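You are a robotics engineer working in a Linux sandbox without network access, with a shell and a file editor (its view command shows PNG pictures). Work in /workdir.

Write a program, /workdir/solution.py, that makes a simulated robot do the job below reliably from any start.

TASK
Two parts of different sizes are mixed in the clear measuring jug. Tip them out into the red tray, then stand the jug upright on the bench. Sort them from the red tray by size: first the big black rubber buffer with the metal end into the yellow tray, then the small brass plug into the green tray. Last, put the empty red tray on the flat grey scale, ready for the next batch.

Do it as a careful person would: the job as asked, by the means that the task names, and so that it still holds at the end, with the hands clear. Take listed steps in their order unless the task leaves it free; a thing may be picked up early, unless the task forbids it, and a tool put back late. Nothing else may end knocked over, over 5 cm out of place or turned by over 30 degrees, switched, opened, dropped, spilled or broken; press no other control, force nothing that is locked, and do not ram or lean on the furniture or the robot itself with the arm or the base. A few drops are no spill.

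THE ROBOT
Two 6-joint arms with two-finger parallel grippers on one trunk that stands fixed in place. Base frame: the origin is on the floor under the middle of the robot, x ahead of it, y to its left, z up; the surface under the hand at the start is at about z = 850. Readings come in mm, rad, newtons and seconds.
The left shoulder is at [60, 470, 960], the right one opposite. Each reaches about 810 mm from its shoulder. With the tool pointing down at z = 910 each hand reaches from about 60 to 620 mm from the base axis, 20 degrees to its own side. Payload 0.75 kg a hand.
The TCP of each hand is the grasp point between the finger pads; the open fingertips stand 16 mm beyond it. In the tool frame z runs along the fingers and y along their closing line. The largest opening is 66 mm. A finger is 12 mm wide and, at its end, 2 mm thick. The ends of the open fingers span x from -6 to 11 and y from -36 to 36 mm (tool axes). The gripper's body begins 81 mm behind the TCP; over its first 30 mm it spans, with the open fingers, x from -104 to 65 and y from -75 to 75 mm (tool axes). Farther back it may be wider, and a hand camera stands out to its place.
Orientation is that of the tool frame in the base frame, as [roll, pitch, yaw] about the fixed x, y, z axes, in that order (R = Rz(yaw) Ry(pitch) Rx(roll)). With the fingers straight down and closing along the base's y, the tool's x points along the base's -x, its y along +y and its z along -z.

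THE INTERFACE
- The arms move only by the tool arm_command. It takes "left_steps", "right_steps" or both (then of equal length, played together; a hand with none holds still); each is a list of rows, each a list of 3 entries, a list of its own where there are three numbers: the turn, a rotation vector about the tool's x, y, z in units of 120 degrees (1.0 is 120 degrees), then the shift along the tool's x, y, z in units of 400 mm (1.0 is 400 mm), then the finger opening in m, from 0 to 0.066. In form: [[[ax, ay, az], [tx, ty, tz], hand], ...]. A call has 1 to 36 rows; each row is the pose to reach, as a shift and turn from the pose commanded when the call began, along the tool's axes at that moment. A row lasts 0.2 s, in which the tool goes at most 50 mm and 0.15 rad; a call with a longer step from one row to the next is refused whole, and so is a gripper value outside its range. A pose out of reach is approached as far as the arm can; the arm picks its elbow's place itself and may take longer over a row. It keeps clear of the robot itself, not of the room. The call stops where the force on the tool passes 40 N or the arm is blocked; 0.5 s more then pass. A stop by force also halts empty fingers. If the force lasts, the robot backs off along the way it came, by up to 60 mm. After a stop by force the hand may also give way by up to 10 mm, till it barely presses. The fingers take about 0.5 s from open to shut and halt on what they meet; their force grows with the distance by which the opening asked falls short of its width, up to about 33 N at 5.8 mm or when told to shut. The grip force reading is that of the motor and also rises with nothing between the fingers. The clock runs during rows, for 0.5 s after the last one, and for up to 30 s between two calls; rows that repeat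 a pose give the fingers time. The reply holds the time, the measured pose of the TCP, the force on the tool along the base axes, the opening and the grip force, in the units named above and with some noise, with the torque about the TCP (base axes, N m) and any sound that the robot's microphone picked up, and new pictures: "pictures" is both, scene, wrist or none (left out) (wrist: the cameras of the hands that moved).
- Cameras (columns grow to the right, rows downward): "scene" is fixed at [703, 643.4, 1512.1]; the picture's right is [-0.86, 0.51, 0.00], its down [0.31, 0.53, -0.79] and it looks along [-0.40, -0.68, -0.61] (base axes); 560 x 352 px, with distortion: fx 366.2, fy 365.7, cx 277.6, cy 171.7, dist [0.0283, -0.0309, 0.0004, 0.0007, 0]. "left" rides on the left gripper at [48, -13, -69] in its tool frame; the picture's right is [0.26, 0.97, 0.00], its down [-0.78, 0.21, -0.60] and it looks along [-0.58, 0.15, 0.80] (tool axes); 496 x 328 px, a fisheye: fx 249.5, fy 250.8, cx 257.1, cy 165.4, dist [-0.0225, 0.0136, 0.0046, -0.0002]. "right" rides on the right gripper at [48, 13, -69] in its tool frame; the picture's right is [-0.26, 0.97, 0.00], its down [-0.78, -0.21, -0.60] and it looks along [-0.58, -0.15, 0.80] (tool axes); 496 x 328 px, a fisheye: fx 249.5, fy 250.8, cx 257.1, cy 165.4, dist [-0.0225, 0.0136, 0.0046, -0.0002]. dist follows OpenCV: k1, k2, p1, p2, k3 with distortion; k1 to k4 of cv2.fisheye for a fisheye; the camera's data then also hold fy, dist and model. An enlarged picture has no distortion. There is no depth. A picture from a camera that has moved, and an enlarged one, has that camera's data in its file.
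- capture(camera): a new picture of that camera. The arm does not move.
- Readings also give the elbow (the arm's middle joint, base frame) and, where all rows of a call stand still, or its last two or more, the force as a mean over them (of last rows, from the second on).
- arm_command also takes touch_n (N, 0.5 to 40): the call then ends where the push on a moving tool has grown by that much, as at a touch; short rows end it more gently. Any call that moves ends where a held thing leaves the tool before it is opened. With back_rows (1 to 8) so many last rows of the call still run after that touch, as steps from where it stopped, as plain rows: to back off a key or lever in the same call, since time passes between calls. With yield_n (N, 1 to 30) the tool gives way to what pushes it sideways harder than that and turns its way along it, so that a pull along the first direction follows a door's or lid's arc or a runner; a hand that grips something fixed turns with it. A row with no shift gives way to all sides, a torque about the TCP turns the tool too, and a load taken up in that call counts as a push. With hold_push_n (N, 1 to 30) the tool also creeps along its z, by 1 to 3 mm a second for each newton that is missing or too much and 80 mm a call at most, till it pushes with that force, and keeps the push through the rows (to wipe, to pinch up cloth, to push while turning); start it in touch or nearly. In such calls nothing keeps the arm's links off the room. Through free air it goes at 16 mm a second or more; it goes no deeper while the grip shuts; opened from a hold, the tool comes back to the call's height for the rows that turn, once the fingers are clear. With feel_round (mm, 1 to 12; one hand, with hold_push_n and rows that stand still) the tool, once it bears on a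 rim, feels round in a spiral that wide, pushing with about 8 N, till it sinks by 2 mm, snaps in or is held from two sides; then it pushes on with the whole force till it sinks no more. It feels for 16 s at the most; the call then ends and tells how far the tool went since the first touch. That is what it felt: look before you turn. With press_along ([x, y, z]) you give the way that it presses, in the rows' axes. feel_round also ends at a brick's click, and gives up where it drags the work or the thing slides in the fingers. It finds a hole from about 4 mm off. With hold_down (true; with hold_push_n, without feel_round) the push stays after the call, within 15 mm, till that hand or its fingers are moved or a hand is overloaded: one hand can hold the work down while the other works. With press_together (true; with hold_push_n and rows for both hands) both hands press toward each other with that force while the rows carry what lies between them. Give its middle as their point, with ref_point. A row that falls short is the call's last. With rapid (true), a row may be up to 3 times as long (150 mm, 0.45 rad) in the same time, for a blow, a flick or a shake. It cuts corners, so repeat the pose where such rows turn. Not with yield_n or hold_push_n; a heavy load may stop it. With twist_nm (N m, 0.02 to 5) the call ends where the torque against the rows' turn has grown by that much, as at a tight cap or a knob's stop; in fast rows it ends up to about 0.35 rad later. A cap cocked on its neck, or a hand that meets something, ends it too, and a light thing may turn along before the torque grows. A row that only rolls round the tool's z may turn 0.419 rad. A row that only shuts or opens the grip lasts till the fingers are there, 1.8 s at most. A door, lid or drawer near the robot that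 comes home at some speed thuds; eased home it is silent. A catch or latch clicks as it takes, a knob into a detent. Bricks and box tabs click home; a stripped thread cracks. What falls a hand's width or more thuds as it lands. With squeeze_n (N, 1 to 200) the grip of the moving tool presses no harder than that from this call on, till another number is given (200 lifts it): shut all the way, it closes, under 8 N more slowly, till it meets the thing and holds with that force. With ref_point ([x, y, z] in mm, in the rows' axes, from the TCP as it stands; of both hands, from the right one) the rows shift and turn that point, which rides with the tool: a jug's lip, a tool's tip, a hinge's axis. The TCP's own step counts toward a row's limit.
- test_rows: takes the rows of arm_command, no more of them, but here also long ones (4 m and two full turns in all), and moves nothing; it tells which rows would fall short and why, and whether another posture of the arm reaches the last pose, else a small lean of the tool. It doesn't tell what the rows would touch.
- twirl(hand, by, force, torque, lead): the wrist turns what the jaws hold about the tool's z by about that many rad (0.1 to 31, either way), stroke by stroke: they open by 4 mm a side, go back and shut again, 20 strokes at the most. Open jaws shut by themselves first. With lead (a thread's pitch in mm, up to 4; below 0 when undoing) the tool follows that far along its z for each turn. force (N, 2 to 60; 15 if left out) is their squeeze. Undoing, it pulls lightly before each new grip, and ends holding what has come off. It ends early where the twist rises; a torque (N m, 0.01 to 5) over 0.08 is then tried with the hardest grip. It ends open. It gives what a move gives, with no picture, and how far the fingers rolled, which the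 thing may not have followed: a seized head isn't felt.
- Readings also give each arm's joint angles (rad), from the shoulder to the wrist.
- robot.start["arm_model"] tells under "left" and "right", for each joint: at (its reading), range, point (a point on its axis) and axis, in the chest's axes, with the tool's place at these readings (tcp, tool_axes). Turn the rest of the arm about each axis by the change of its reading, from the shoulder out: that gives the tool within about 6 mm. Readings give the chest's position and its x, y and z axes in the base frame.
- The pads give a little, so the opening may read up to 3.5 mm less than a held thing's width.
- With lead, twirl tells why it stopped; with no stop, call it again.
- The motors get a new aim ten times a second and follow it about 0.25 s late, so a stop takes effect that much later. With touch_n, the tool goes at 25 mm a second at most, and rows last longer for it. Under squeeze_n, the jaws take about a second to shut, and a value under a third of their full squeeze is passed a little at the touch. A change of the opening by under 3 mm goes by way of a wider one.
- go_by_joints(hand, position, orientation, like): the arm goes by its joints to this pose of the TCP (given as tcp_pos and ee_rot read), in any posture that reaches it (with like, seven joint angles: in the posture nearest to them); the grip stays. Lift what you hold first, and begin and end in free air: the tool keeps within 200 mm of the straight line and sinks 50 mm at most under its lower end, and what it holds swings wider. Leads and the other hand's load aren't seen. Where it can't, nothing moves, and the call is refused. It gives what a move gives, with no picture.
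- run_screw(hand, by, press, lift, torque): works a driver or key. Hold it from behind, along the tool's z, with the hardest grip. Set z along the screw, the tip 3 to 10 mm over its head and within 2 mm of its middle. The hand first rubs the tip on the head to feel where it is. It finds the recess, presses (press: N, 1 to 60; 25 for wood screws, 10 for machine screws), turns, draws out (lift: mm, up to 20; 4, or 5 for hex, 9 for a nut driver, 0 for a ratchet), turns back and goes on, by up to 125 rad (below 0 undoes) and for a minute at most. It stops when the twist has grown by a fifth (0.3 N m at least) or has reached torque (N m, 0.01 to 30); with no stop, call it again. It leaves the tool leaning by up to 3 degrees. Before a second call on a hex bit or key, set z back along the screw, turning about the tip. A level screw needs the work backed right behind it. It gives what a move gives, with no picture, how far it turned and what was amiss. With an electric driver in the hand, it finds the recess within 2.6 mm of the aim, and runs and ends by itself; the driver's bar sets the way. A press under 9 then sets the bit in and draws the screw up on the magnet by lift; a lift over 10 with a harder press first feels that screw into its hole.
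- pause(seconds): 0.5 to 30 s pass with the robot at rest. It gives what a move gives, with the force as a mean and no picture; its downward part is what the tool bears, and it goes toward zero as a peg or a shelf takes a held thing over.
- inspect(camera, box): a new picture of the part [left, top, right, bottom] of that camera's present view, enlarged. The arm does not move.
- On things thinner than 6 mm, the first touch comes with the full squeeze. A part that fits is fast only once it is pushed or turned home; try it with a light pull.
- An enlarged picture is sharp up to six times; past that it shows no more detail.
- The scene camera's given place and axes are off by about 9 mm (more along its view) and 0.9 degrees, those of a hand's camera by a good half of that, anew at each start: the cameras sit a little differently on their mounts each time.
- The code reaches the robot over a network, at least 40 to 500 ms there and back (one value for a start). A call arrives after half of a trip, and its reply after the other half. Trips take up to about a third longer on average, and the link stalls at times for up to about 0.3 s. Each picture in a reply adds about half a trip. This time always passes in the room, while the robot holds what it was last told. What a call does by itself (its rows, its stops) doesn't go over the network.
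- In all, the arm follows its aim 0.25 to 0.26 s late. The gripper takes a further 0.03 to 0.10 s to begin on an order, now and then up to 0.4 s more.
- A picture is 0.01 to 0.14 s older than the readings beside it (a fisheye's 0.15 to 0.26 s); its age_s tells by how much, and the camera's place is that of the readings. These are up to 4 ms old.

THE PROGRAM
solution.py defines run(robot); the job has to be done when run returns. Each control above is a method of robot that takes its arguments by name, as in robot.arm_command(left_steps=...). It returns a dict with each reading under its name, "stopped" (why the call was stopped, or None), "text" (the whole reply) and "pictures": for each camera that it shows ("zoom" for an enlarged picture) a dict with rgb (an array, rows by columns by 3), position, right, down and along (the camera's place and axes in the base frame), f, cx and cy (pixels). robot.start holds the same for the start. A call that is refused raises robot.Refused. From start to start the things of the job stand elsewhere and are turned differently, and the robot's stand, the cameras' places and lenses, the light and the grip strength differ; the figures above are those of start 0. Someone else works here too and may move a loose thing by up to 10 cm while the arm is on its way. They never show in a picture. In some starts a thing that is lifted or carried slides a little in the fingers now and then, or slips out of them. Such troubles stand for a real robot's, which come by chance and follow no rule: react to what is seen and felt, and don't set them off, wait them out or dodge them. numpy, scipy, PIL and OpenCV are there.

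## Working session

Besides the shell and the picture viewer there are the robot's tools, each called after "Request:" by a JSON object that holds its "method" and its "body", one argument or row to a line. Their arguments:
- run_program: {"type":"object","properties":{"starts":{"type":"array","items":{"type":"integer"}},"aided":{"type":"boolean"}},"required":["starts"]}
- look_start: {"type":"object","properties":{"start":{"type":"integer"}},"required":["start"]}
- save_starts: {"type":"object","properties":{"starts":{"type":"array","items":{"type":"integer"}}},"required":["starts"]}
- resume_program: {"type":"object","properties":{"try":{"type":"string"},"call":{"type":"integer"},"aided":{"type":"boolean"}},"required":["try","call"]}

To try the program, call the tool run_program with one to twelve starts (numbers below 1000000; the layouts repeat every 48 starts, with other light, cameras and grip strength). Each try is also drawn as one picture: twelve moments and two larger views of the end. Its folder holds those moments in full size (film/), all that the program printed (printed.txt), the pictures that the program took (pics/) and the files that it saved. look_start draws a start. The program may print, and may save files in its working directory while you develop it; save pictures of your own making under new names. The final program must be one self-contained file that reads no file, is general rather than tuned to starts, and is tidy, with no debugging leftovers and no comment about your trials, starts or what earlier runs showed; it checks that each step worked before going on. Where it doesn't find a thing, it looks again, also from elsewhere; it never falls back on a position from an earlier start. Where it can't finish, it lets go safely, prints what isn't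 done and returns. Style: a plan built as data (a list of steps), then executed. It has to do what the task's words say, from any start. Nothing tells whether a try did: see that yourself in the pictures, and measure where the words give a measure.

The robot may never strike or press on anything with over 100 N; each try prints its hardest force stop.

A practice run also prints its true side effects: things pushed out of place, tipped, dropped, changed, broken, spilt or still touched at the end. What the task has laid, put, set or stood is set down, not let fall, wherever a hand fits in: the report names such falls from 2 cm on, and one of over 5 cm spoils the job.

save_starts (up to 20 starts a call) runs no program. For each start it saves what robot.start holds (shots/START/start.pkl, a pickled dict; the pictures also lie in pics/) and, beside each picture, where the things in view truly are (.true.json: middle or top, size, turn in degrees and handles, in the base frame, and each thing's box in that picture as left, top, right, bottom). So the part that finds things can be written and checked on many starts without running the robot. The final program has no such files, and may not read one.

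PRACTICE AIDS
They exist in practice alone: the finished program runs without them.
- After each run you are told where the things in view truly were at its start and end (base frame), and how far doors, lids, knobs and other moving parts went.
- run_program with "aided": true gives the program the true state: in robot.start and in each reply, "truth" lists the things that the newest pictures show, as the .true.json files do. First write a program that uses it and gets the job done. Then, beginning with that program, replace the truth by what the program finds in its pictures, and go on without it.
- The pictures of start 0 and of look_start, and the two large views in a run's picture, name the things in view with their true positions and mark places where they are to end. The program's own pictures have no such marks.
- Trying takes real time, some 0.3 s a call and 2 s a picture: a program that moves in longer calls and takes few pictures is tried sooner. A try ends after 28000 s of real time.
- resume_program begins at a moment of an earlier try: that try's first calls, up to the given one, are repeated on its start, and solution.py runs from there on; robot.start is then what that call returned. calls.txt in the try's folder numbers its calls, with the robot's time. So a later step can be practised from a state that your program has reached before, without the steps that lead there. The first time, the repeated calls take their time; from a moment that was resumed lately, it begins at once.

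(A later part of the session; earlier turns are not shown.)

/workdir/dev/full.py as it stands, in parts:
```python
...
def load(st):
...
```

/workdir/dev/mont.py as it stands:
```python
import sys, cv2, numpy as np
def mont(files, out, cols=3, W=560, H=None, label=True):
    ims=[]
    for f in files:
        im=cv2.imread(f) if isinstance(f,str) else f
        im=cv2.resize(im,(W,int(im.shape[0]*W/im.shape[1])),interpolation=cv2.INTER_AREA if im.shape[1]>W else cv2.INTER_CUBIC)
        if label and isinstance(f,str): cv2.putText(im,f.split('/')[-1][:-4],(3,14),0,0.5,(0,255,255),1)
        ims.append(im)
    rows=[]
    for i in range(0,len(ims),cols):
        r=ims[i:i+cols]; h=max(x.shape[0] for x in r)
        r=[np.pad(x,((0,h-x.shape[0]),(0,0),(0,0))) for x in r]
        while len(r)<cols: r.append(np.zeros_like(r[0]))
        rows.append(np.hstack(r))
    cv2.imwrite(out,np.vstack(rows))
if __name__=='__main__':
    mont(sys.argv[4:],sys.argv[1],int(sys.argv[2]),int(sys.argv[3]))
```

View /workdir/dev/m.png

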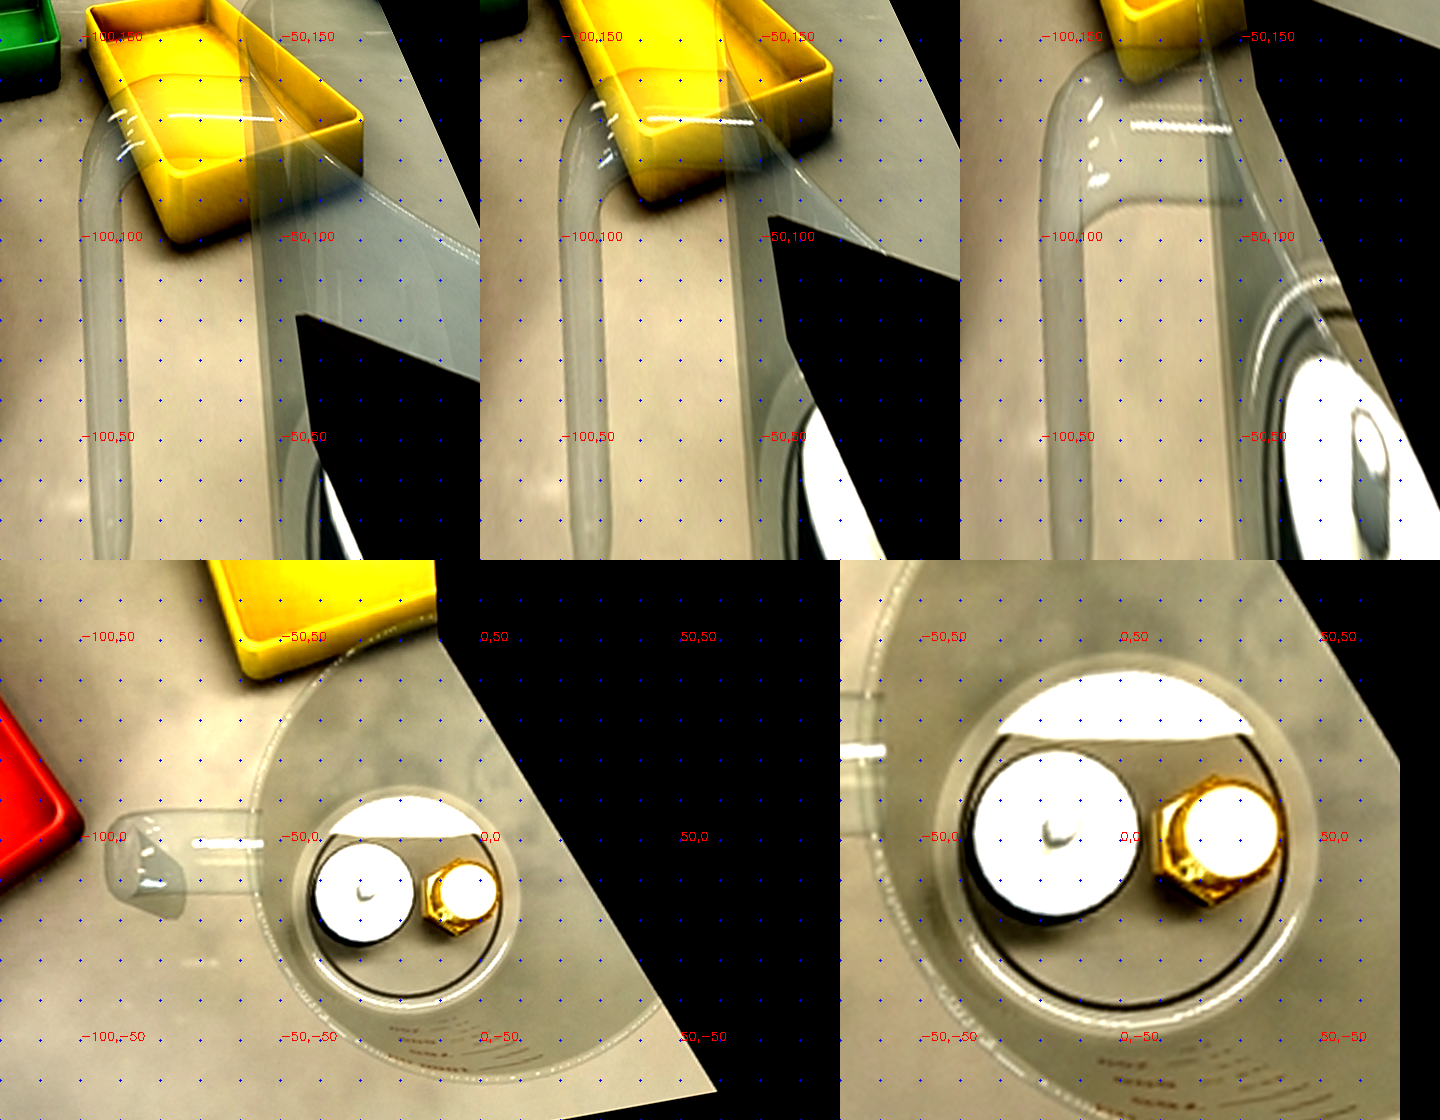

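```bash
mkdir -p /workdir/src; cd /workdir/src; cat > a_geom.py <<'E'
"""Tip two parts out of a jug, sort them into trays and put the emptied tray on the scale.

The trays and the fingers, whose shapes are known, serve as calibration targets: every
picture refines the arms' joint offsets, the cameras' mounts and the trays' places together.
Lengths are in mm, angles in rad, poses are 4 x 4 matrices in the base frame.
"""
import itertools
from functools import cached_property

import cv2
import numpy as np
from scipy.ndimage import map_coordinates
from scipy.spatial.transform import Rotation

BENCH = 850.0
UP = np.array([0.0, 0.0, 1.0])
inv, norm, rad = np.linalg.inv, np.linalg.norm, np.radians


class Trouble(Exception):
    """A step did not work out."""


# ---------------------------------------------------------------- geometry

def turn(vector):
    return cv2.Rodrigues(np.array(vector, float))[0]


def turn_y(angle):
    c, s = np.cos(angle), np.sin(angle)
    return np.array([[c, 0, s], [0, 1, 0], [-s, 0, c]])


def turn_z(angle):
    c, s = np.cos(angle), np.sin(angle)
    return np.array([[c, -s, 0], [s, c, 0], [0, 0, 1]])


def turn_vector(rotation):
    return Rotation.from_matrix(rotation).as_rotvec()


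def frame(rotation=np.eye(3), position=(0, 0, 0)):
    pose = np.eye(4)
    pose[:3, :3], pose[:3, 3] = rotation, position
    return pose


def nudge(six):
    """The pose of a small shift and rotation vector."""
    return frame(turn(six[3:6]), six[:3])


def shifted(pose, by):
    return frame(position=by) @ pose


def standing(place, height=BENCH):
    """The pose of an upright thing at (x, y, yaw)."""
    return frame(turn_z(place[2]), (place[0], place[1], height))


def place_of(pose):
    return np.array([pose[0, 3], pose[1, 3], np.arctan2(pose[1, 0], pose[0, 0])])


def carry(pose, points):
    return np.asarray(points, float) @ pose[:3, :3].T + pose[:3, 3]


def unit(vectors):
    return vectors / (norm(vectors, axis=-1, keepdims=True) + 1e-12)


def wrap(angle, period=2 * np.pi):
    return (angle + period / 2) % period - period / 2


def ring(radius, z, count=24):
    angles = np.arange(count) * 2 * np.pi / count
    return np.c_[radius * np.cos(angles), radius * np.sin(angles), np.full(count, float(z))]


def leaning(heading, lean, roll=0.0):
    """Tool axes that lean from straight down towards a heading, rolled about the fingers."""
    return turn_z(heading) @ turn_y(np.pi - lean) @ turn_z(roll)


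def between(start, end, step, swing=0.1):
    """Evenly spaced poses on the straight way from start to end, without the start."""
    spin, shift = turn_vector(start[:3, :3].T @ end[:3, :3]), end[:3, 3] - start[:3, 3]
    count = int(np.ceil(max(norm(shift) / step, norm(spin) / swing, 1e-6)))
    return [frame(start[:3, :3] @ turn(spin * k / count), start[:3, 3] + shift * k / count)
            for k in range(1, count + 1)]


def jacobian(function, at, steps):
    value = function(at)
    return value, np.stack([(function(at + step) - value) / norm(step) for step in np.diag(steps)], axis=1)


# ---------------------------------------------------------------- the arms' kinematics

SIDE = {"left": 1, "right": -1}
OTHER = {"left": "right", "right": "left"}
UPPER_ARM, FOREARM, HAND = np.array([60.0, 0, 300.0]), 300.0, 200.0
JOINT_LOW = np.array([-3.054, -1.815, 0.035, -3.054, -1.833, -3.054])
JOINT_HIGH = np.array([3.054, 1.222, 3.107, 3.054, 2.199, 3.054])


def shoulder(hand):
    return np.array([60.0, 470.0 * SIDE[hand], 960.0])


def skeleton(hand, q):
    """The tool's pose and the places of the elbow and the wrist at joint angles q."""
    sense = -SIDE[hand]
    upper = turn_z(sense * q[0]) @ turn_y(q[1])
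    fore = upper @ turn_y(q[2])
    axes = fore @ turn_z(sense * q[3]) @ turn_y(q[4]) @ turn_z(sense * q[5])
    elbow = shoulder(hand) + upper @ UPPER_ARM
    wrist = elbow + FOREARM * fore[:, 2]
    return frame(axes, wrist + HAND * axes[:, 2]), elbow, wrist


def forward(hand, q):
    return skeleton(hand, q)[0]


def inverse(hand, pose):
    """Joint angles (elbow up, wrist bent forward) for a tool pose; None where out of reach."""
    sense, upper = -SIDE[hand], norm(UPPER_ARM)
    wrist = pose[:3, 3] - HAND * pose[:3, 2] - shoulder(hand)
    cosine = (wrist @ wrist - upper ** 2 - FOREARM ** 2) / (2 * upper * FOREARM)
    if abs(cosine) > 1:
        return None
    bend, crank = np.arccos(cosine), np.arctan2(UPPER_ARM[0], UPPER_ARM[2])
    waist = np.arctan2(wrist[1], wrist[0])
    pitch = (np.arctan2(norm(wrist[:2]), wrist[2]) - crank
             - np.arctan2(FOREARM * np.sin(bend), upper + FOREARM * cosine))
    rest = (turn_z(waist) @ turn_y(pitch + bend + crank)).T @ pose[:3, :3]
    q = np.array([sense * waist, pitch, bend + crank, sense * np.arctan2(rest[1, 2], rest[0, 2]),
                  np.arccos(np.clip(rest[2, 2], -1, 1)), sense * np.arctan2(rest[2, 1], -rest[2, 0])])
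    return q if np.all((q >= JOINT_LOW) & (q <= JOINT_HIGH)) else None


def ease(hand, pose):
    """How far (rad) a pose is from joint stops, a stretched elbow and a straight wrist."""
    q = inverse(hand, pose)
    if q is None:
        return -1.0
    return min((q - JOINT_LOW).min(), (JOINT_HIGH - q).min(), (q[2] - 0.5) / 2, q[4] - 0.25)


def read_pose(reading, hand):
    return frame(Rotation.from_euler("xyz", reading[hand + "_ee_rot"]).as_matrix(), reading[hand + "_tcp_pos"])


def read_joints(reading, hand):
    return np.array(reading[hand + "_joint angles"])[[0, 1, 3, 4, 5, 6]]


# ---------------------------------------------------------------- the fingers' shape

FINGER_TIP = 15.5
PAD = np.array([3.0, 0.0, 0.0])


def finger_section(back, gap):
    """Least x, greatest x, inner y, outer y and z of a finger, so far back from its tip."""
    return -1.5 - 0.33 * back, 8.3 + 0.21 * back, gap / 2, gap / 2 + 1.2 + 0.39 * back, FINGER_TIP - back


def finger_corners(gap, side, backs):
    return np.array([(x, side * y, z) for x0, x1, y0, y1, z in (finger_section(b, gap) for b in backs)
                     for x in (x0, x1) for y in (y0, y1)])


def finger_outline(gap):
    """Points, directions and outward normals of the open fingers' outline in their camera."""
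    rows = []
    for side in (1, -1):
        for back in np.linspace(3, 22, 8):
            _, x, _, y, z = finger_section(back, gap)
            rows.append([(x, side * y, z), (0.21, side * 0.39, -1), (1, 0, 0)])
        for x in np.linspace(0.5, 6.3, 6):
            rows.append([(x, side * gap / 2, FINGER_TIP), (1, 0, 0), (0, 0, 1)])
        for back in np.linspace(3, 35, 8):
            x, _, y, _, z = finger_section(back, gap)
            rows.append([(x, side * (y + 0.08 * back), z), (-0.33, side * 0.08, -1), (-1, 0, 0)])
    return np.array(rows, float).transpose(1, 0, 2)


E
cat > b_view.py <<'E'
# ---------------------------------------------------------------- pictures

def sample(image, pixels, outside=np.nan):
    return map_coordinates(image, [pixels[..., 1], pixels[..., 0]], order=1, cval=outside)


def blur(image, sigma):
    return cv2.GaussianBlur(image.astype(np.float32), (0, 0), sigma)


def fill_hull(image, pixels, value=1):
    hull = cv2.convexHull(np.clip(pixels * 8, -1e5, 1e5).astype(np.int32))
    cv2.fillConvexPoly(image, hull, value, shift=3)


def camera_pose(picture):
    u, _, v = np.linalg.svd(np.c_[picture["right"], picture["down"], picture["along"]])
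    return frame(u @ v, picture["position"])


class View:
    """A picture with the arm's readings at that time; `pose` is the camera's best known pose."""

    def __init__(self, camera, picture, reading, mounts):
        self.camera, self.picture, self.rgb = camera, picture, picture["rgb"]
        self.given = self.pose = camera_pose(picture)
        self.focal = picture["f"]
        self.arms = {hand: read_joints(reading, hand) for hand in SIDE}
        self.gaps = {hand: reading[hand + "_finger_gap"] for hand in SIDE}
        self.mount = mounts.get(camera)

    def project(self, points, pose=None):
        pose, lens = self.pose if pose is None else pose, self.picture
        local = (np.asarray(points, float) - pose[:3, 3]) @ pose[:3, :3]
        x, y, z = local[..., 0], local[..., 1], local[..., 2]
        if lens.get("model") == "fisheye":
            radius = np.hypot(x, y) + 1e-9
            angle = np.arctan2(radius, z)
            scale = angle * np.polyval([*lens["dist"][3::-1], 1], np.minimum(angle, 1.5) ** 2) / radius
            x, y = x * scale, y * scale
        else:
            x, y = x / np.maximum(z, 1), y / np.maximum(z, 1)
            if "dist" in lens:
                k1, k2, p1, p2, k3 = lens["dist"]
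                r2 = np.minimum(x * x + y * y, 1.5)
                gain = np.polyval([k3, k2, k1, 1], r2)
                x, y = (x * gain + 2 * p1 * x * y + p2 * (r2 + 2 * x * x),
                        y * gain + 2 * p2 * x * y + p1 * (r2 + 2 * y * y))
        return np.stack([x * lens["f"] + lens["cx"], y * lens.get("fy", lens["f"]) + lens["cy"]], axis=-1)

    def outline(self, points, along, outward, pose=None):
        """Pixels of outline points and the outward normals there."""
        pixels = self.project(points, pose)
        normals = unit(self.project(points + 0.3 * along, pose) - pixels)[..., ::-1] * [1, -1]
        side = ((self.project(points + 0.3 * outward, pose) - pixels) * normals).sum(-1, keepdims=True)
        return pixels, np.where(side < 0, -normals, normals)

    def plan(self, image, corner, shape, cell, height, outside=0.0):
        """The image laid onto a level plane: rows run along x and columns along y."""
        x, y = np.mgrid[:shape[0], :shape[1]] * cell
        pixels = self.project(np.stack([x + corner[0], y + corner[1], np.full(shape, height)], axis=-1))
        return cv2.remap(image.astype(np.float32), pixels.astype(np.float32), None, cv2.INTER_LINEAR,
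                         borderValue=outside)

    @cached_property
    def clear(self):
        """1 where the robot does not hide the room."""
        hidden = np.zeros(self.rgb.shape[:2], np.uint8)
        if self.mount is None:
            for hand, q in self.arms.items():
                tool, elbow, wrist = skeleton(hand, q)
                fingers = [finger_corners(self.gaps[hand], side, (0, 70)) for side in (1, -1)]
                body = np.array(list(itertools.product((-100, 40), (-60, 60), (-81, -130))))
                ball = np.array(list(itertools.product((-25, 25), repeat=3)))
                links = [np.vstack([a + ball, b + ball]) for a, b in
                         ((shoulder(hand), elbow), (elbow, wrist), (wrist, carry(tool, (0, 0, -100))))]
                for solid in links + [carry(tool, points) for points in fingers + [body]]:
                    if ((solid - self.pose[:3, 3]) @ self.pose[:3, 2]).min() > 20:
                        fill_hull(hidden, self.project(solid))
        else:
            gap = self.gaps[self.camera]
            for side in (1, -1):
                knuckle = itertools.product((-25, 27), (side * (gap / 2 + 3), side * (gap / 2 + 32)), (-30, -70))
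                for solid in (finger_corners(gap, side, np.linspace(0, 70, 15)), np.array(list(knuckle))):
                    fill_hull(hidden, self.project(solid, self.mount))
            margin = 2 * int(0.012 * self.focal) + 1
            hidden = cv2.dilate(hidden, np.ones((margin, margin), np.uint8))
        return 1 - hidden.astype(np.float32)

    @cached_property
    def colour(self):
        """The picture balanced so that its bright, dull parts, mostly the bench, are grey."""
        rgb = self.rgb.astype(np.float32)
        total = rgb.sum(2)
        dull = (total > 240) & (rgb.max(2) < 250) & (np.ptp(rgb, axis=2) < 0.11 * total)
        if dull.mean() < 0.01:
            return rgb
        grey = np.median(rgb[dull], axis=0)
        return rgb * (grey.mean() / grey)

    @cached_property
    def brightness(self):
        return blur(np.log(self.rgb.mean(2) + 30), 0.8)

    @cached_property
    def paints(self):
        """For each tray colour: how strong it is, and where it is."""
        red, green, blue = np.moveaxis(self.colour, 2, 0)
        total = red + green + blue + 40
        strength = {"red": red - (green + blue) / 2, "green": green - (red + blue) / 2,
                    "yellow": (red + green) / 2 - blue}
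        where = {"red": (red - np.maximum(green, blue) > 0.12 * total) & (green - blue < 0.45 * (red - blue)),
                 "green": green - np.maximum(red, blue) > 0.05 * total,
                 "yellow": (np.minimum(red, green) - blue > 0.10 * total) & (green > 0.6 * red) & (red > 0.9 * green)}
        return {name: (blur(strength[name], 0.7), where[name].astype(np.float32)) for name in where}

    def snap(self, image, pixels, normals, reach, least, region=None):
        """Find the steepest fall of the image along each normal, within reach pixels.

        With a region, the fall has to lead out of it. Returns which were found, and where.
        """
        steps = np.arange(-np.ceil(reach) - 3, np.ceil(reach) + 3.1, 0.5)
        line = pixels[:, None] + steps[:, None] * normals[:, None]
        values = sample(image, line)
        fall = np.nan_to_num(values[:, 5:-7] - values[:, 7:-5])
        allowed = np.ones_like(fall, bool)
        if region is not None:
            inside, free = sample(region, line), sample(self.clear, line)
            allowed = (inside[:, :-12] > 0.5) & (inside[:, 12:] < 0.5) & (free[:, 6:-6] > 0.9)
        rows, best = np.arange(len(pixels)), np.where(allowed, fall, 0).argmax(1)
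        middle = np.clip(best, 1, fall.shape[1] - 2)
        before, peak, after = (fall[rows, middle + k] for k in (-1, 0, 1))
        found = (best == middle) & (peak > least) & (peak >= np.maximum(before, after))
        offset = steps[6:-6][middle] + 0.25 * (before - after) / np.minimum(before - 2 * peak + after, -1e-6)
        return found, pixels + offset[:, None] * normals


def box_around(view, points, margin=0.0):
    """The square of a camera's picture that holds the points, as far as the picture goes."""
    height, width = view.rgb.shape[:2]
    pixels = np.clip(view.project(points), 0, [width, height])
    low, high = pixels.min(0) - margin, pixels.max(0) + margin
    half = np.maximum((high - low) / 2, 20)
    middle = (low + high) / 2
    return [int(v) for v in np.clip(np.r_[middle - half, middle + half], 0, [width - 1, height - 1] * 2)]


E
cat > c_survey.py <<'E'
# ---------------------------------------------------------------- trays and calibration

TRAY_HALF, TRAY_HEIGHT, TRAY_WALL = np.array([85.0, 60.0]), 35.0, 3.0
TRAY_FLOOR = BENCH + 3.0
TRAY_CORNERS = np.array([(x, y, z) for x in (-85, 85) for y in (-60, 60) for z in (0, TRAY_HEIGHT)])
WORK_CORNER, WORK_SIZE = np.array([80.0, -520.0]), np.array([760.0, 1080.0])


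def tray_outline(eye):
    """A tray's outline from an eye in its own frame: points, directions, normals, and which are feet."""
    rows = []
    for axis, side in itertools.product((0, 1), (1, -1)):
        outward, along = side * np.eye(3)[axis], np.eye(3)[1 - axis]
        ahead = eye @ outward - TRAY_HALF[axis]
        radius, z, inset = (3.0, 3.0, 0.8) if ahead > 0 else (1.5, 32.5, -0.15)
        bulge = radius * unit(np.array([eye[2] - z, -ahead]))
        edge = outward * (TRAY_HALF[axis] - inset - radius + bulge[0]) + UP * (z + bulge[1])
        half = TRAY_HALF[1 - axis] - 12
        rows += [[edge + s * along, along, outward, [ahead > 0] * 3] for s in np.arange(-half, half + 1, 8)]
    points, along, outward, foot = np.array(rows, float).transpose(1, 0, 2)
    return points, along, outward, foot[:, 0] > 0


def tray_edges(view, name, place, height, reach):
    """Outline points of a tray (own frame) with the pixels, normals and weights found for them."""
    pose = standing(place, height)
    points, along, outward, foot = tray_outline(carry(inv(pose), view.pose[:3, 3]))
    pixels, normals = view.outline(carry(pose, points), along @ pose[:3, :3].T, outward @ pose[:3, :3].T)
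    density = view.focal / norm(pose[:3, 3] - view.pose[:3, 3])
    strength, region = view.paints[name]
    found, pixels = view.snap(strength, pixels, normals, max(reach * density, 2), 3, region)
    weights = np.where(foot, 0.5, 1.0) / np.hypot(0.25, 0.3 * density)
    return points[found], pixels[found], normals[found], weights[found]


def edge_misfit(view, edges, pose, camera=None):
    points, pixels, normals, weights = edges
    return ((view.project(carry(pose, points), camera) - pixels) * normals).sum(1) * weights


def spot_tray(view, name, expected, height):
    """The place (x, y, yaw) where a picture shows a tray; None if too little of it is seen."""
    cell, level = 4.0, height + TRAY_HEIGHT / 2
    shape = tuple((WORK_SIZE / cell).astype(int))
    painted = view.plan(view.paints[name][1] * view.clear, WORK_CORNER, shape, cell, level)
    if painted.sum() * cell ** 2 < 5000:
        return None
    bare = view.plan(view.clear, WORK_CORNER, shape, cell, level) - painted
    grid = np.stack(np.mgrid[:shape[0], :shape[1]], axis=-1) * cell + WORK_CORNER
    middle = np.average(grid.reshape(-1, 2), axis=0, weights=painted.ravel()) if expected is None else expected[:2]
    sight = np.r_[middle, level] - view.pose[:3, 3]
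    smear = np.clip(sight[:2] / abs(sight[2]), -2, 2) * TRAY_HEIGHT / 2
    distance = 0 if expected is None else norm(grid - expected[:2], axis=2)
    best = (-np.inf, None, 0)
    for yaw in (0 if expected is None else expected[2]) + rad(np.arange(-90, 90, 5)):
        corners = (TRAY_CORNERS @ turn_z(yaw).T)[:, :2]
        inner = np.zeros((81, 81), np.float32)
        fill_hull(inner, np.vstack([corners + smear, corners - smear])[:, ::-1] / cell + 40)
        rim = cv2.dilate(inner, np.ones((11, 11), np.uint8)) - inner
        covered = cv2.filter2D(painted, -1, inner - 1.5 * rim, borderType=cv2.BORDER_CONSTANT)
        score = (covered - 0.6 * cv2.filter2D(bare, -1, inner, borderType=cv2.BORDER_CONSTANT)) / inner.sum()
        if expected is not None:
            score -= 0.0005 * distance + 0.03 * abs(yaw - expected[2]) + (distance > 220)
        at = np.unravel_index(score.argmax(), shape)
        if score[at] > best[0]:
            best = (score[at], np.r_[grid[at], yaw], covered[at] / inner.sum())
    return best[1] if best[0] > 0.2 and best[2] > 0.3 else None


def fit_tray(view, name, expected, height=BENCH):
    """A tray's place and edges in one picture, with the camera taken as known; or None."""
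    place = spot_tray(view, name, expected, height)
    if place is None:
        return None
    for reach in (14, 8, 6):
        edges = tray_edges(view, name, place, height, reach)
        if len(edges[0]) < 16:
            return None
        for _ in range(3):
            misfit, slope = jacobian(lambda p: edge_misfit(view, edges, standing(p, height)), place, (0.1, 0.1, 1e-3))
            weighted = slope.T / (1 + (misfit / reach) ** 2)
            place = place - np.linalg.solve(weighted @ slope + np.diag([0.1, 0.1, 300]), weighted @ misfit)
    return place, edges


class Survey:
    """One Gaussian estimate of the arms' joint offsets, the cameras' mounts and the trays' places."""

    SLOTS = {"left": slice(0, 12), "right": slice(12, 24), "scene": slice(24, 30),
             "red": slice(30, 33), "green": slice(33, 36), "yellow": slice(36, 39), "jitter": slice(39, 45)}
    ARM_DOUBT = [3, 3, 6, 0.006, 0.006, 0.008, 0.025, 0.025, 0.03, 0.05, 0.05, 0.05]
    SCENE_DOUBT = [5, 5, 10, 0.01, 0.01, 0.01]
    TRAY_DOUBT = [100, 100, 1]
    JITTER_DOUBT = [0.5, 0.5, 0.8, 0.002, 0.002, 0.002]
    TRAYS = ("red", "green", "yellow")

    def __init__(self, start):
        self.doubt = np.r_[self.ARM_DOUBT * 2, self.SCENE_DOUBT, self.TRAY_DOUBT * 3, self.JITTER_DOUBT]
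        self.state, self.spread = np.zeros(len(self.doubt)), np.diag(self.doubt ** 2)
        self.given_mounts = {hand: inv(read_pose(start, hand)) @ camera_pose(start["pictures"][hand]) for hand in SIDE}
        self.known, self.seen, self.moved = set(), set(), set()
        self.heights = dict.fromkeys(self.TRAYS, BENCH)

    def offsets(self, hand):
        return self.state[self.SLOTS[hand]][6:]

    def mounts(self):
        return {hand: self.given_mounts[hand] @ nudge(self.state[self.SLOTS[hand]]) for hand in SIDE}

    def tray(self, name):
        return standing(self.state[self.SLOTS[name]], self.heights[name])

    def camera(self, view, state):
        own, pose = state[self.SLOTS[view.camera]], view.given
        if view.camera in SIDE:
            q = view.arms[view.camera]
            pose = forward(view.camera, q + own[6:]) @ inv(forward(view.camera, q)) @ pose
        return pose @ nudge(own) @ nudge(state[self.SLOTS["jitter"]])

    def view(self, camera, picture, reading):
        view = View(camera, picture, reading, self.mounts())
        view.pose = self.camera(view, self.state)
        return view

    def freed(self, state, spread, name, value):
        """Copies of an estimate in which all that was known of one slot is given up."""
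        state, spread, slot = state.copy(), spread.copy(), self.SLOTS[name]
        spread[slot, :] = spread[:, slot] = 0
        spread[slot, slot] = np.diag(self.doubt[slot] ** 2)
        state[slot] = value
        return state, spread

    def loosen(self, name, by):
        """Allow for a tray having been nudged by about so many mm."""
        slot = self.SLOTS[name]
        self.spread[slot, slot] += np.diag([by, by, by / 80]) ** 2

    def solve(self, misfit, names, prior, spread, scales, begin=None):
        """Robust update from a misfit that depends on the named slots: state, spread and cost."""
        active = np.concatenate([np.arange(len(prior))[self.SLOTS[name]] for name in names])
        state, firmness = (prior if begin is None else begin).copy(), inv(spread)

        def of_active(values):
            trial = state.copy()
            trial[active] = values
            return misfit(trial)

        for scale in scales:
            value, slope = jacobian(of_active, state[active], self.doubt[active] * 1e-3)
            weighted = 0.15 * slope.T / (1 + (value / scale) ** 2)
            total, pull = firmness.copy(), firmness @ (state - prior)
            total[np.ix_(active, active)] += weighted @ slope
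            pull[active] += weighted @ value
            state = state - np.linalg.solve(total, pull)
        cost = 0.6 * np.log1p((misfit(state) / 2) ** 2).sum() + (state - prior) @ firmness @ (state - prior)
        return state, inv(total), cost

    def learn_mount(self, view):
        """Find where a hand's camera sits from the outline of its open fingers."""
        hand, slot = view.camera, self.SLOTS[view.camera]
        shape, density = finger_outline(view.gaps[hand]), view.focal / 100

        def contrast(shift):
            pixels, normals = view.outline(*shape, self.given_mounts[hand] @ frame(position=shift))
            outer, inner = (sample(view.brightness, pixels + s * density * normals) for s in (1, -1))
            return np.nansum(np.clip(outer - inner, -1, 0.7))

        state = self.state.copy()
        across, along = np.arange(-10, 11, 2), np.arange(-16, 17, 4)
        state[slot][:3] = max(itertools.product(across, across, along), key=contrast)
        for reach in (3, 1.5, 1):
            pixels, normals = view.outline(*shape, self.given_mounts[hand] @ nudge(state[slot]))
            found, pixels = view.snap(-view.brightness, pixels, normals, reach * density, 0.08)
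            edges = shape[0][found], pixels[found], normals[found], 10 / density

            def misfit(trial):
                return edge_misfit(view, edges, np.eye(4), self.given_mounts[hand] @ nudge(trial[slot]))

            state, spread, _ = self.solve(misfit, [hand], self.state, self.spread, (4 * reach, 2 * reach), state)
        if (abs(misfit(state)) < 3).sum() < 0.6 * len(found):
            return False
        self.state, self.spread = state, spread
        self.known.add(hand)
        return True

    def learn(self, view, names=TRAYS):
        """Take in the trays that a picture shows; `seen` and `moved` tell which."""
        fits = {name: fit_tray(view, name, self.state[self.SLOTS[name]] if name in self.known else None,
                               self.heights[name]) for name in names}
        fits = {name: fit for name, fit in fits.items() if fit is not None}
        edges = {name: fit[1] for name, fit in fits.items()}
        self.seen, self.moved = set(fits), set()
        if not fits:
            return view

        def misfit(trial):
            camera = self.camera(view, trial)
            return np.concatenate([edge_misfit(view, found, standing(trial[self.SLOTS[name]], self.heights[name]), camera)
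                                   for name, found in edges.items()])

        active, outcomes = [view.camera, "jitter", *fits], []
        familiar = [name for name in fits if name in self.known]
        for count in range(len(familiar) + 1):
            for moved in itertools.combinations(familiar, count):
                prior = self.state, self.spread
                for name in set(moved) | (set(fits) - self.known):
                    prior = self.freed(*prior, name, fits[name][0])
                state, _, cost = self.solve(misfit, active, *prior, (200, 30, 6, 2))
                outcomes.append((cost + 30 * count, state, prior, moved))
            if min(outcome[0] for outcome in outcomes) < 30 * (count + 1):
                break
        _, state, prior, moved = min(outcomes, key=lambda outcome: outcome[0])
        for reach in (4, 2):
            view.pose = self.camera(view, state)
            edges = {name: tray_edges(view, name, state[self.SLOTS[name]], self.heights[name], reach) for name in fits}
            state, spread, _ = self.solve(misfit, active, *prior, (3, 2), state)
        view.pose = self.camera(view, state)
        self.state, self.spread = self.freed(state, spread, "jitter", 0)
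        self.known |= set(fits)
        self.moved = set(moved)
        return view


E
cd ../dev; cat > lib.py <<'E'
import glob,pickle,json,time,sys
for f in sorted(glob.glob('/workdir/src/[a-y]_*.py')): exec(compile(open(f).read(),f,'exec'))
from mont import mont
np.set_printoptions(precision=2,suppress=True,linewidth=170)
def shot(i): return pickle.load(open(f'/workdir/shots/{i}/start.pkl','rb'))
def truth(i):
    th={}
    for c in ['scene','left','right']:
        for t in json.load(open(f'/workdir/shots/{i}/pics/000_{c}.true.json'))['things']:
            th[(t['name'],tuple(t.get('centre',t.get('top'))))]=t
    return list(th.values())
def layout(tr):
    T=[(t['centre'][0],t['centre'][1],np.radians(t['yaw'])) for t in tr if t['name']=='parts tray']; d={}
    if len(T)==3:
        red=min(T,key=lambda t:t[0]+0.5*t[1]); T.remove(red); T.sort(key=lambda t:t[1])
        d=dict(red=red,green=T[0],yellow=T[1])
    for t in tr:
        if t['name']=='measuring jug': a=np.radians(t['yaw']+180); d['jug']=(t['centre'][0]+14.5*np.cos(a),t['centre'][1]+14.5*np.sin(a),a)
        if t['name']=='flat scale pan': d['pan']=(t['top'][0],t['top'][1],np.radians(t['yaw']))
    return {k:np.array(v) for k,v in d.items()}
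LAY=[layout(truth(i)) for i in range(48)]
E
cat > t1.py <<'E'
from lib import *
g,m=pickle.load(open('fing.pkl','rb'))
for i in range(48):
    s=shot(i); S=Survey(s); t0=time.time(); o=''
    for h in SIDE:
        ok=S.learn_mount(S.view(h,s['pictures'][h],s)); e=norm((S.mounts()[h]@inv(S.given_mounts[h]))[:3,3]*0+S.state[S.SLOTS[h]][:3]-m[(100+i,h)][:3]); o+=f' {h[0]}{int(ok)}:{e:.1f}'
    for c in ('scene','left','right'):
        S.learn(S.view(c,s['pictures'][c],s)); o+=f" {c[0]}:{''.join(sorted(n[0] for n in S.seen))}/{''.join(n[0] for n in S.moved)}"
    E=np.array([S.state[S.SLOTS[n]]-LAY[i][n] for n in S.TRAYS]); E[:,2]=np.degrees(wrap(E[:,2],np.pi))
    print(i,o,E.round(0).astype(int).tolist(),'%.1fs'%(time.time()-t0))
E
python t1.py
```

```text
0  l1:1.0 r1:0.2 s:gry/ l:ry/ r:/ [[5, -5, 0], [5, -6, 0], [7, -5, -1]] 3.6s
1  l1:1.6 r1:0.7 s:gry/ l:ry/ r:/ [[-1, -1, 0], [0, -2, 0], [2, 0, 0]] 3.5s
2  l1:0.9 r1:0.8 s:gry/ l:ry/ r:gr/ [[3, -3, 0], [6, -6, -1], [6, -1, 0]] 4.3s
3  l1:1.3 r1:0.9 s:gry/ l:ry/ r:gr/ [[-3, 7, 0], [-1, 8, 0], [-3, 11, 0]] 4.1s
4  l1:1.4 r1:1.2 s:gry/ l:ry/ r:gr/ [[2, -10, 0], [3, -9, 0], [2, -7, 0]] 4.1s
5  l1:0.8 r1:0.7 s:gry/ l:ry/ r:gr/ [[5, -4, 0], [7, -3, 0], [6, 0, 0]] 3.9s
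6  l1:1.0 r1:1.3 s:gy/ l:ry/ r:gr/ [[-5, -7, 1], [-5, -3, 1], [-7, 0, 1]] 4.1s
7  l1:1.3 r1:1.0 s:gry/ l:ry/ r:/ [[1, -2, 0], [1, -4, -1], [2, -1, -1]] 3.5s
8  l1:1.2 r1:0.2 s:gry/ l:ry/ r:gr/ [[3, -8, -1], [4, -11, 0], [5, -8, -1]] 4.2s
9  l1:1.2 r1:0.4 s:gry/ l:ry/ r:gr/ [[1, -3, 1], [2, -2, 0], [0, 1, 0]] 4.2s
10  l1:1.2 r1:0.7 s:gry/ l:ry/ r:gr/ [[-7, -6, 0], [-5, -7, -1], [-3, -4, 0]] 5.6s
11  l1:0.8 r1:0.9 s:gry/ l:ry/ r:/ [[0, -8, 0], [1, -8, 0], [2, -4, 0]] 3.8s
12  l1:1.6 r1:0.7 s:gy/ l:ry/ r:/ [[-1, -2, 0], [0, -9, -1], [2, -1, -1]] 3.1s
13  l1:1.0 r1:0.4 s:gry/ l:ry/ r:/ [[6, -5, 0], [9, -6, 0], [8, -1, 0]] 3.8s
14  l1:0.9 r1:0.7 s:gry/ l:ry/ r:/ [[5, -5, 0], [5, -7, 0], [6, -3, 0]] 3.8s
15  l1:0.8 r1:0.5 s:gry/ l:ry/ r:gr/ [[6, -1, 0], [6, -1, 0], [8, 2, 0]] 4.7s
16  l1:1.2 r1:1.1 s:gry/ l:ry/ r:/ [[8, -4, 0], [8, -4, -1], [7, -3, 0]] 4.1s
17  l1:0.9 r1:0.7 s:gry/ l:ry/ r:/ [[0, -22, 0], [2, -21, 1], [2, -17, 1]] 5.8s
18  l1:1.4 r1:1.0 s:gry/ l:ry/ r:gr/ [[1, -4, 0], [2, -3, 1], [0, -1, 1]] 6.7s
19  l1:1.1 r1:1.4 s:gry/ l:ry/ r:gr/ [[9, -3, 0], [10, -2, 0], [9, 1, 0]] 5.7s
20  l1:1.3 r1:0.5 s:gry/ l:ry/ r:gr/ [[-2, -4, 0], [1, -4, 0], [0, -1, 0]] 5.8s
21  l1:1.2 r1:0.5 s:gry/ l:ry/ r:/ [[-2, -1, -1], [2, -1, 1], [-1, 4, 0]] 5.0s
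22  l1:1.3 r1:0.6 s:gy/ l:ry/ r:gr/ [[2, -1, 0], [5, -2, 0], [3, 2, 0]] 5.2s
23  l1:1.7 r1:0.9 s:gry/ l:ry/ r:gr/ [[4, -2, 1], [5, 3, 1], [1, 6, 0]] 4.9s
24  l1:1.4 r1:0.5 s:gry/ l:ry/ r:/ [[-4, -4, -1], [-3, -6, -1], [1, -2, -1]] 5.6s
25  l1:0.9 r1:0.7 s:gry/ l:ry/ r:/ [[1, 1, 0], [5, -1, 0], [3, 4, 0]] 5.5s
26  l1:0.7 r1:0.3 s:gry/ l:ry/ r:gr/ [[3, -2, 0], [4, 1, 1], [2, 1, 0]] 4.9s
27  l1:1.0 r1:0.6 s:gry/ l:ry/ r:/ [[1, -4, 0], [3, -4, 0], [3, -1, 0]] 4.7s
28  l1:1.2 r1:0.2 s:gry/ l:ry/ r:/ [[-9, -8, -1], [-5, -11, -1], [-4, -6, -1]] 5.6s
29  l1:0.5 r1:0.9 s:gry/ l:ry/ r:gr/ [[-1, 2, 0], [1, 3, 0], [0, 6, 0]] 6.2s
30  l1:17.8 r1:0.3 s:gry/ l:ry/ r:gr/ [[-12, -3, -1], [-9, -5, -1], [-7, 0, -1]] 6.3s
31  l1:1.3 r1:0.3 s:gry/ l:ry/ r:gr/ [[6, 3, 0], [8, 0, 0], [11, 4, -1]] 6.8s
32  l1:1.1 r1:0.2 s:gry/ l:ry/ r:gr/ [[5, -6, -1], [6, -8, -1], [8, -5, 0]] 6.6s
33  l1:0.7 r1:20.0 s:gry/ l:ry/ r:/ [[-1, -8, 0], [1, -8, 0], [0, -4, 1]] 4.5s
34  l1:0.8 r1:0.5 s:gry/ l:ry/ r:r/ [[12, -8, 0], [12, -5, 0], [9, -4, 1]] 6.0s
35  l1:1.0 r1:0.9 s:gry/ l:ry/ r:gr/ [[4, 2, 0], [6, 2, 0], [6, 5, 0]] 6.3s
36  l1:1.2 r1:1.2 s:gry/ l:r/ r:gr/ [[8, -8, 0], [9, -7, 1], [9, -4, 0]] 5.3s
37  l1:0.5 r1:0.6 s:gry/ l:ry/ r:gr/ [[-4, -3, 0], [-2, -5, 0], [-2, 0, 0]] 5.5s
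38  l1:1.2 r1:0.7 s:gry/ l:ry/ r:gr/ [[0, -8, 1], [1, -8, 0], [1, -5, 0]] 4.9s
39  l1:0.9 r1:1.8 s:gry/ l:ry/ r:gr/ [[3, -7, 0], [5, -6, 0], [4, -5, 0]] 4.4s
40  l1:1.4 r1:0.8 s:gry/ l:ry/ r:gr/ [[-5, -4, 0], [-4, -2, 1], [-4, 2, 1]] 5.1s
41  l1:0.9 r1:1.0 s:gry/ l:ry/ r:gr/ [[2, -1, -1], [2, -1, 0], [3, 1, 0]] 4.4s
42  l1:1.3 r1:0.6 s:gry/ l:y/ r:gr/ [[4, -5, 0], [5, -5, 0], [6, -3, 0]] 4.8s
43  l1:1.3 r1:0.3 s:gy/ l:ry/ r:gr/ [[-3, 0, 0], [-1, -4, 0], [1, -1, -1]] 4.4s
44  l1:1.3 r1:0.4 s:gry/ l:ry/ r:gr/ [[-1, -9, 0], [0, -10, 0], [3, -7, 0]] 4.3s
45  l1:1.8 r1:0.8 s:gry/ l:ry/ r:/ [[-16, -11, -1], [-14, -13, 0], [-11, -11, 0]] 3.8s
46  l1:1.2 r1:12.2 s:gry/ l:ry/ r:/ [[0, 1, -1], [0, 2, -1], [2, 4, -1]] 4.0s
47  l1:0.7 r1:1.0 s:gry/ l:ry/ r:/ [[13, -22, 0], [16, -19, 1], [14, -14, 1]] 3.6s
```

```bash
cd /workdir/dev; cat > t2.py <<'E'
from lib import *
ims=[]
for i,h in ((30,'left'),(33,'right'),(46,'right')):
    s=shot(i); S=Survey(s); S.learn_mount(S.view(h,s['pictures'][h],s)); v=S.view(h,s['pictures'][h],s)
    im=cv2.resize((v.rgb[:,:,::-1]*(0.6+0.4*v.clear[...,None])+50*(1-v.clear[...,None])*[1,0,0]).clip(0,255).astype(np.uint8),None,fx=2,fy=2)
    for u in v.project(finger_outline(66)[0],v.mount): cv2.circle(im,tuple((u*2+.5).round().astype(int).tolist()),2,(0,0,255),-1)
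    ims.append(im); print(S.state[S.SLOTS[h]][:3])
mont(ims,'m.png',3,560)
E
python t2.py
```

```text
[ 0.02 -1.35 10.13]
[-1.24 -1.53 17.75]
[ 0.24 -8.15 12.78]
```

View /workdir/dev/m.png

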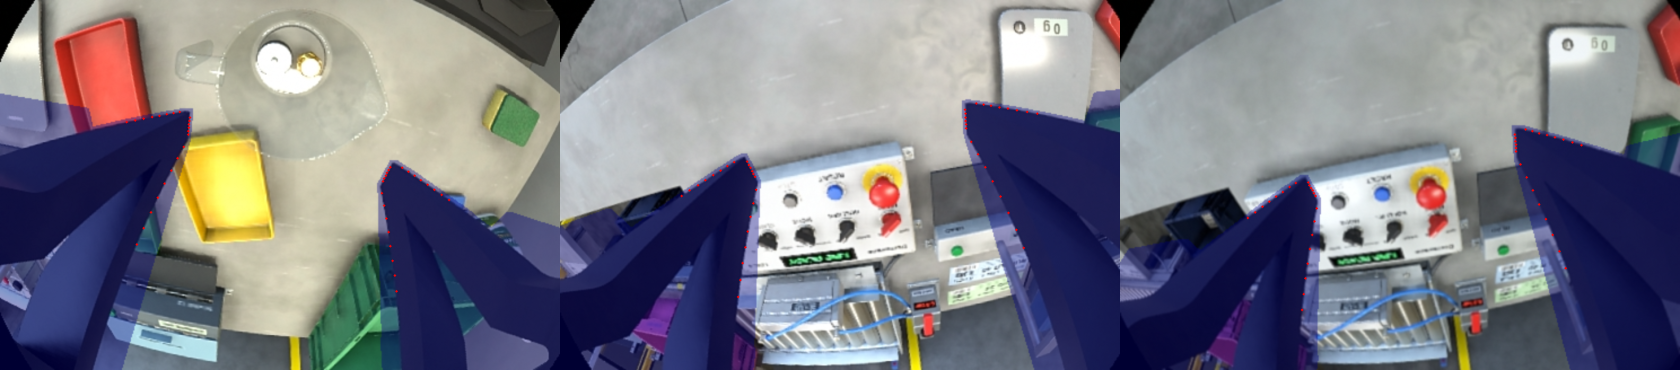

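```bash
cd /workdir/dev; sed -i 's/across, along = np.arange(-10, 11, 2), np.arange(-16, 17, 4)/across, along = np.arange(-12, 13, 2), np.arange(-24, 25, 4)/' ../src/c_survey.py; cat > feas2.py <<'E'
from lib import *
SH=np.vstack([ring(47.5,0),ring(60,145),[[73,0,145]]])
def path(d,psi,phi,G,top=140):
    out=[]
    for th in rad(np.arange(0,top+1,10)):
        Rm=turn_z(psi)@turn_y(th)@turn_z(phi); lip=Rm@turn_z(-phi)@[60,0,145]
        low=(SH@Rm.T)[:,2].min()
        out.append(frame(Rm,np.array([d['red'][0]-lip[0]-25*np.cos(psi),d['red'][1]-lip[1]-25*np.sin(psi),893-low]))@G)
    return out
for p in (20,30):
  G=frame(leaning(-np.pi/2,rad(90-p),np.pi),(-95,0,90))
  print('grip ease',min(ease('left',standing(d['jug'])@G) for d in LAY))
  for phi in (0,20,40,60,90):
    print(p,phi,[(psi,sum(min(ease('left',T) for T in path(d,rad(psi),rad(phi),G))>0.08 for d in LAY).item()) for psi in range(0,166,15)])
E
python feas2.py
```

```text
grip ease 0.6135856542846793Traceback (most recent call last):
  File "/workdir/dev/feas2.py", line 14, in <module>
    print(p,phi,[(psi,sum(min(ease('left',T) for T in path(d,rad(psi),rad(phi),G))>0.08 for d in LAY).item()) for psi in range(0,166,15)])
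                      ^^^^^^^^^^^^^^^^^^^^^^^^^^^^^^^^^^^^^^^^^^^^^^^^^^^^^^^^^^^^^^^^^^^^^^^^^^^^^^^^^^^^
AttributeError: 'int' object has no attribute 'item'
```

```bash
cd /workdir/dev; sed -i 's/sum(min(ease\(.*\)for d in LAY).item()/int(sum(min(ease\1for d in LAY))/; s/(0,20,40,60,90)/(-20,0,20,40,60)/; s/range(0,166,15)/range(15,136,15)/' feas2.py; python feas2.py
```

```text
grip ease 0.6135856542846793
20 -20 [(15, 48), (30, 4), (45, 14), (60, 48), (75, 40), (90, 23), (105, 1), (120, 0), (135, 0)]
20 0 [(15, 0), (30, 0), (45, 0), (60, 36), (75, 14), (90, 0), (105, 0), (120, 0), (135, 0)]
20 20 [(15, 0), (30, 0), (45, 0), (60, 0), (75, 0), (90, 0), (105, 0), (120, 0), (135, 0)]
20 40 [(15, 36), (30, 34), (45, 7), (60, 0), (75, 0), (90, 0), (105, 0), (120, 0), (135, 0)]
20 60 [(15, 13), (30, 6), (45, 0), (60, 0), (75, 0), (90, 0), (105, 0), (120, 0), (135, 0)]
grip ease 0.49371169950432536
30 -20 [(15, 20), (30, 0), (45, 0), (60, 28), (75, 35), (90, 15), (105, 1), (120, 0), (135, 0)]
30 0 [(15, 0), (30, 0), (45, 0), (60, 10), (75, 11), (90, 0), (105, 0), (120, 0), (135, 0)]
30 20 [(15, 1), (30, 0), (45, 0), (60, 0), (75, 0), (90, 0), (105, 0), (120, 0), (135, 0)]
30 40 [(15, 34), (30, 33), (45, 5), (60, 0), (75, 0), (90, 0), (105, 0), (120, 0), (135, 0)]
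30 60 [(15, 10), (30, 5), (45, 0), (60, 0), (75, 0), (90, 0), (105, 0), (120, 0), (135, 0)]
```

```bash
cd /workdir/dev; cat > feas3.py <<'E'
from lib import *
exec(open('feas2.py').read().split('for p in')[0].split('\n',1)[1])
JOINT_LOW[[3,5]]=-4; JOINT_HIGH[[3,5]]=4
G=frame(leaning(-np.pi/2,rad(90-28),np.pi),(-95,0,90))
for psi,phi in ((60,0),(70,-20),(20,40),(0,0),(-20,30)):
  for i in (36,):
    print(psi,phi,i)
    for k,T in enumerate(path(LAY[i],rad(psi),rad(phi),G)):
        q=inverse('left',T)
        if k%2==0: print('   ',k*10,None if q is None else np.degrees(q).round(),T[:3,3].round(),(T[:3,3]-200*T[:3,2]).round())
E
python feas3.py
```

```text
60 0 36
    0 None [ 201. -267.  983.] [  48. -179. 1077.]
    20 None [ 196. -275. 1026.] [  59. -159. 1115.]
    40 None [ 201. -266. 1054.] [  79. -126. 1125.]
    60 [ 85.  45.  49. -71.  32. -42.] [ 216. -241. 1061.] [ 104.  -82. 1108.]
    80 [  82.   37.   73. -119.   28.   25.] [ 238. -203. 1049.] [ 131.  -34. 1065.]
    100 [  78.   30.   87. -146.   38.   69.] [ 265. -156. 1068.] [ 158.   12. 1052.]
    120 [  74.   28.   98. -157.   53.   98.] [ 293. -107. 1066.] [ 181.   52. 1019.]
    140 [  71.   31.  105. -158.   70.  121.] [ 320.  -60. 1043.] [197.  80. 971.]
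70 -20 36
    0 None [ 201. -264.  983.] [  66. -150. 1077.]
    20 None [ 198. -273. 1024.] [  72. -133. 1092.]
    40 [ 88.  54.  37. -75.  36. -64.] [ 201. -264. 1050.] [  81. -107. 1083.]
    60 [  87.   46.   59. -114.   36.   -8.] [ 210. -238. 1056.] [  92.  -77. 1051.]
    80 [  85.   43.   74. -136.   51.   32.] [ 225. -199. 1043.] [ 104.  -45. 1000.]
    100 [  84.   40.   83. -142.   66.   56.] [ 242. -150. 1058.] [114. -16. 982.]
    120 [  82.   40.   90. -142.   82.   77.] [ 261.  -98. 1057.] [123.   7. 958.]
    140 [  81.   42.   94. -136.   95.   98.] [ 279.  -49. 1037.] [128.  21. 926.]
20 40 36
    0 None [ 164. -222.  983.] [  11. -134. 1077.]
    20 None [ 153. -226. 1019.] [  37. -124. 1146.]
    40 None [ 160. -224. 1039.] [  88. -106. 1184.]
    60 [  80.   51.   22.    0.   63. -106.] [ 181. -216. 1042.] [ 158.  -80. 1187.]
    80 [  71.   44.   42.   27.   50. -115.] [ 216. -203. 1027.] [ 238.  -51. 1155.]
    100 [  62.   45.   44.   53.   54. -125.] [ 259. -188. 1033.] [ 318.  -22. 1129.]
    120 [  55.   51.   42.   75.   61. -128.] [ 306. -171. 1035.] [ 389.    4. 1087.]
    140 [  49.   60.   36.   92.   68. -127.] [ 351. -154. 1020.] [ 443.   23. 1021.]
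0 0 36
    0 [ 83.  18. 102. 107.   7.  69.] [ 111. -111.  983.] [ 111.   66. 1077.]
    20 [ 80.  15.  98.  78.  19. 116.] [ 102. -111. 1026.] [ 134.   66. 1115.]
    40 [ 74.  16.  95.  83.  32. 128.] [ 112. -111. 1054.] [ 172.   66. 1125.]
    60 [ 68.  20.  92.  93.  45. 135.] [ 141. -111. 1061.] [ 222.   66. 1108.]
    80 [ 62.  27.  89. 102.  58. 143.] [ 185. -111. 1049.] [ 277.   66. 1065.]
    100 [ 56.  33.  82. 107.  67. 159.] [ 239. -111. 1068.] [ 331.   66. 1052.]
    120 [ 52.  41.  74. 115.  72. 175.] [ 296. -111. 1066.] [ 377.   66. 1019.]
    140 [  49.   50.   67.  124.   75. -171.] [ 349. -111. 1043.] [410.  66. 971.]
-20 30 36
    0 [  86.   16.  106. -120.    6.  -57.] [118. -98. 983.] [  87.   75. 1077.]
    20 [ 83.  13.  97.  23.  19. 174.] [ 108.  -95. 1022.] [ 112.   66. 1140.]
    40 [ 77.  16.  85.  38.  40. 175.] [ 116.  -98. 1045.] [ 161.   48. 1174.]
    60 [  69.   24.   73.   49.   58. -179.] [ 140. -106. 1050.] [ 227.   25. 1174.]
    80 [  63.   38.   56.   59.   74. -170.] [ 177. -120. 1036.] [ 302.   -3. 1140.]
    100 None [ 224. -137. 1046.] [ 377.  -30. 1116.]
    120 None [ 273. -155. 1046.] [ 444.  -54. 1076.]
    140 None [ 320. -172. 1029.] [ 493.  -72. 1013.]
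```

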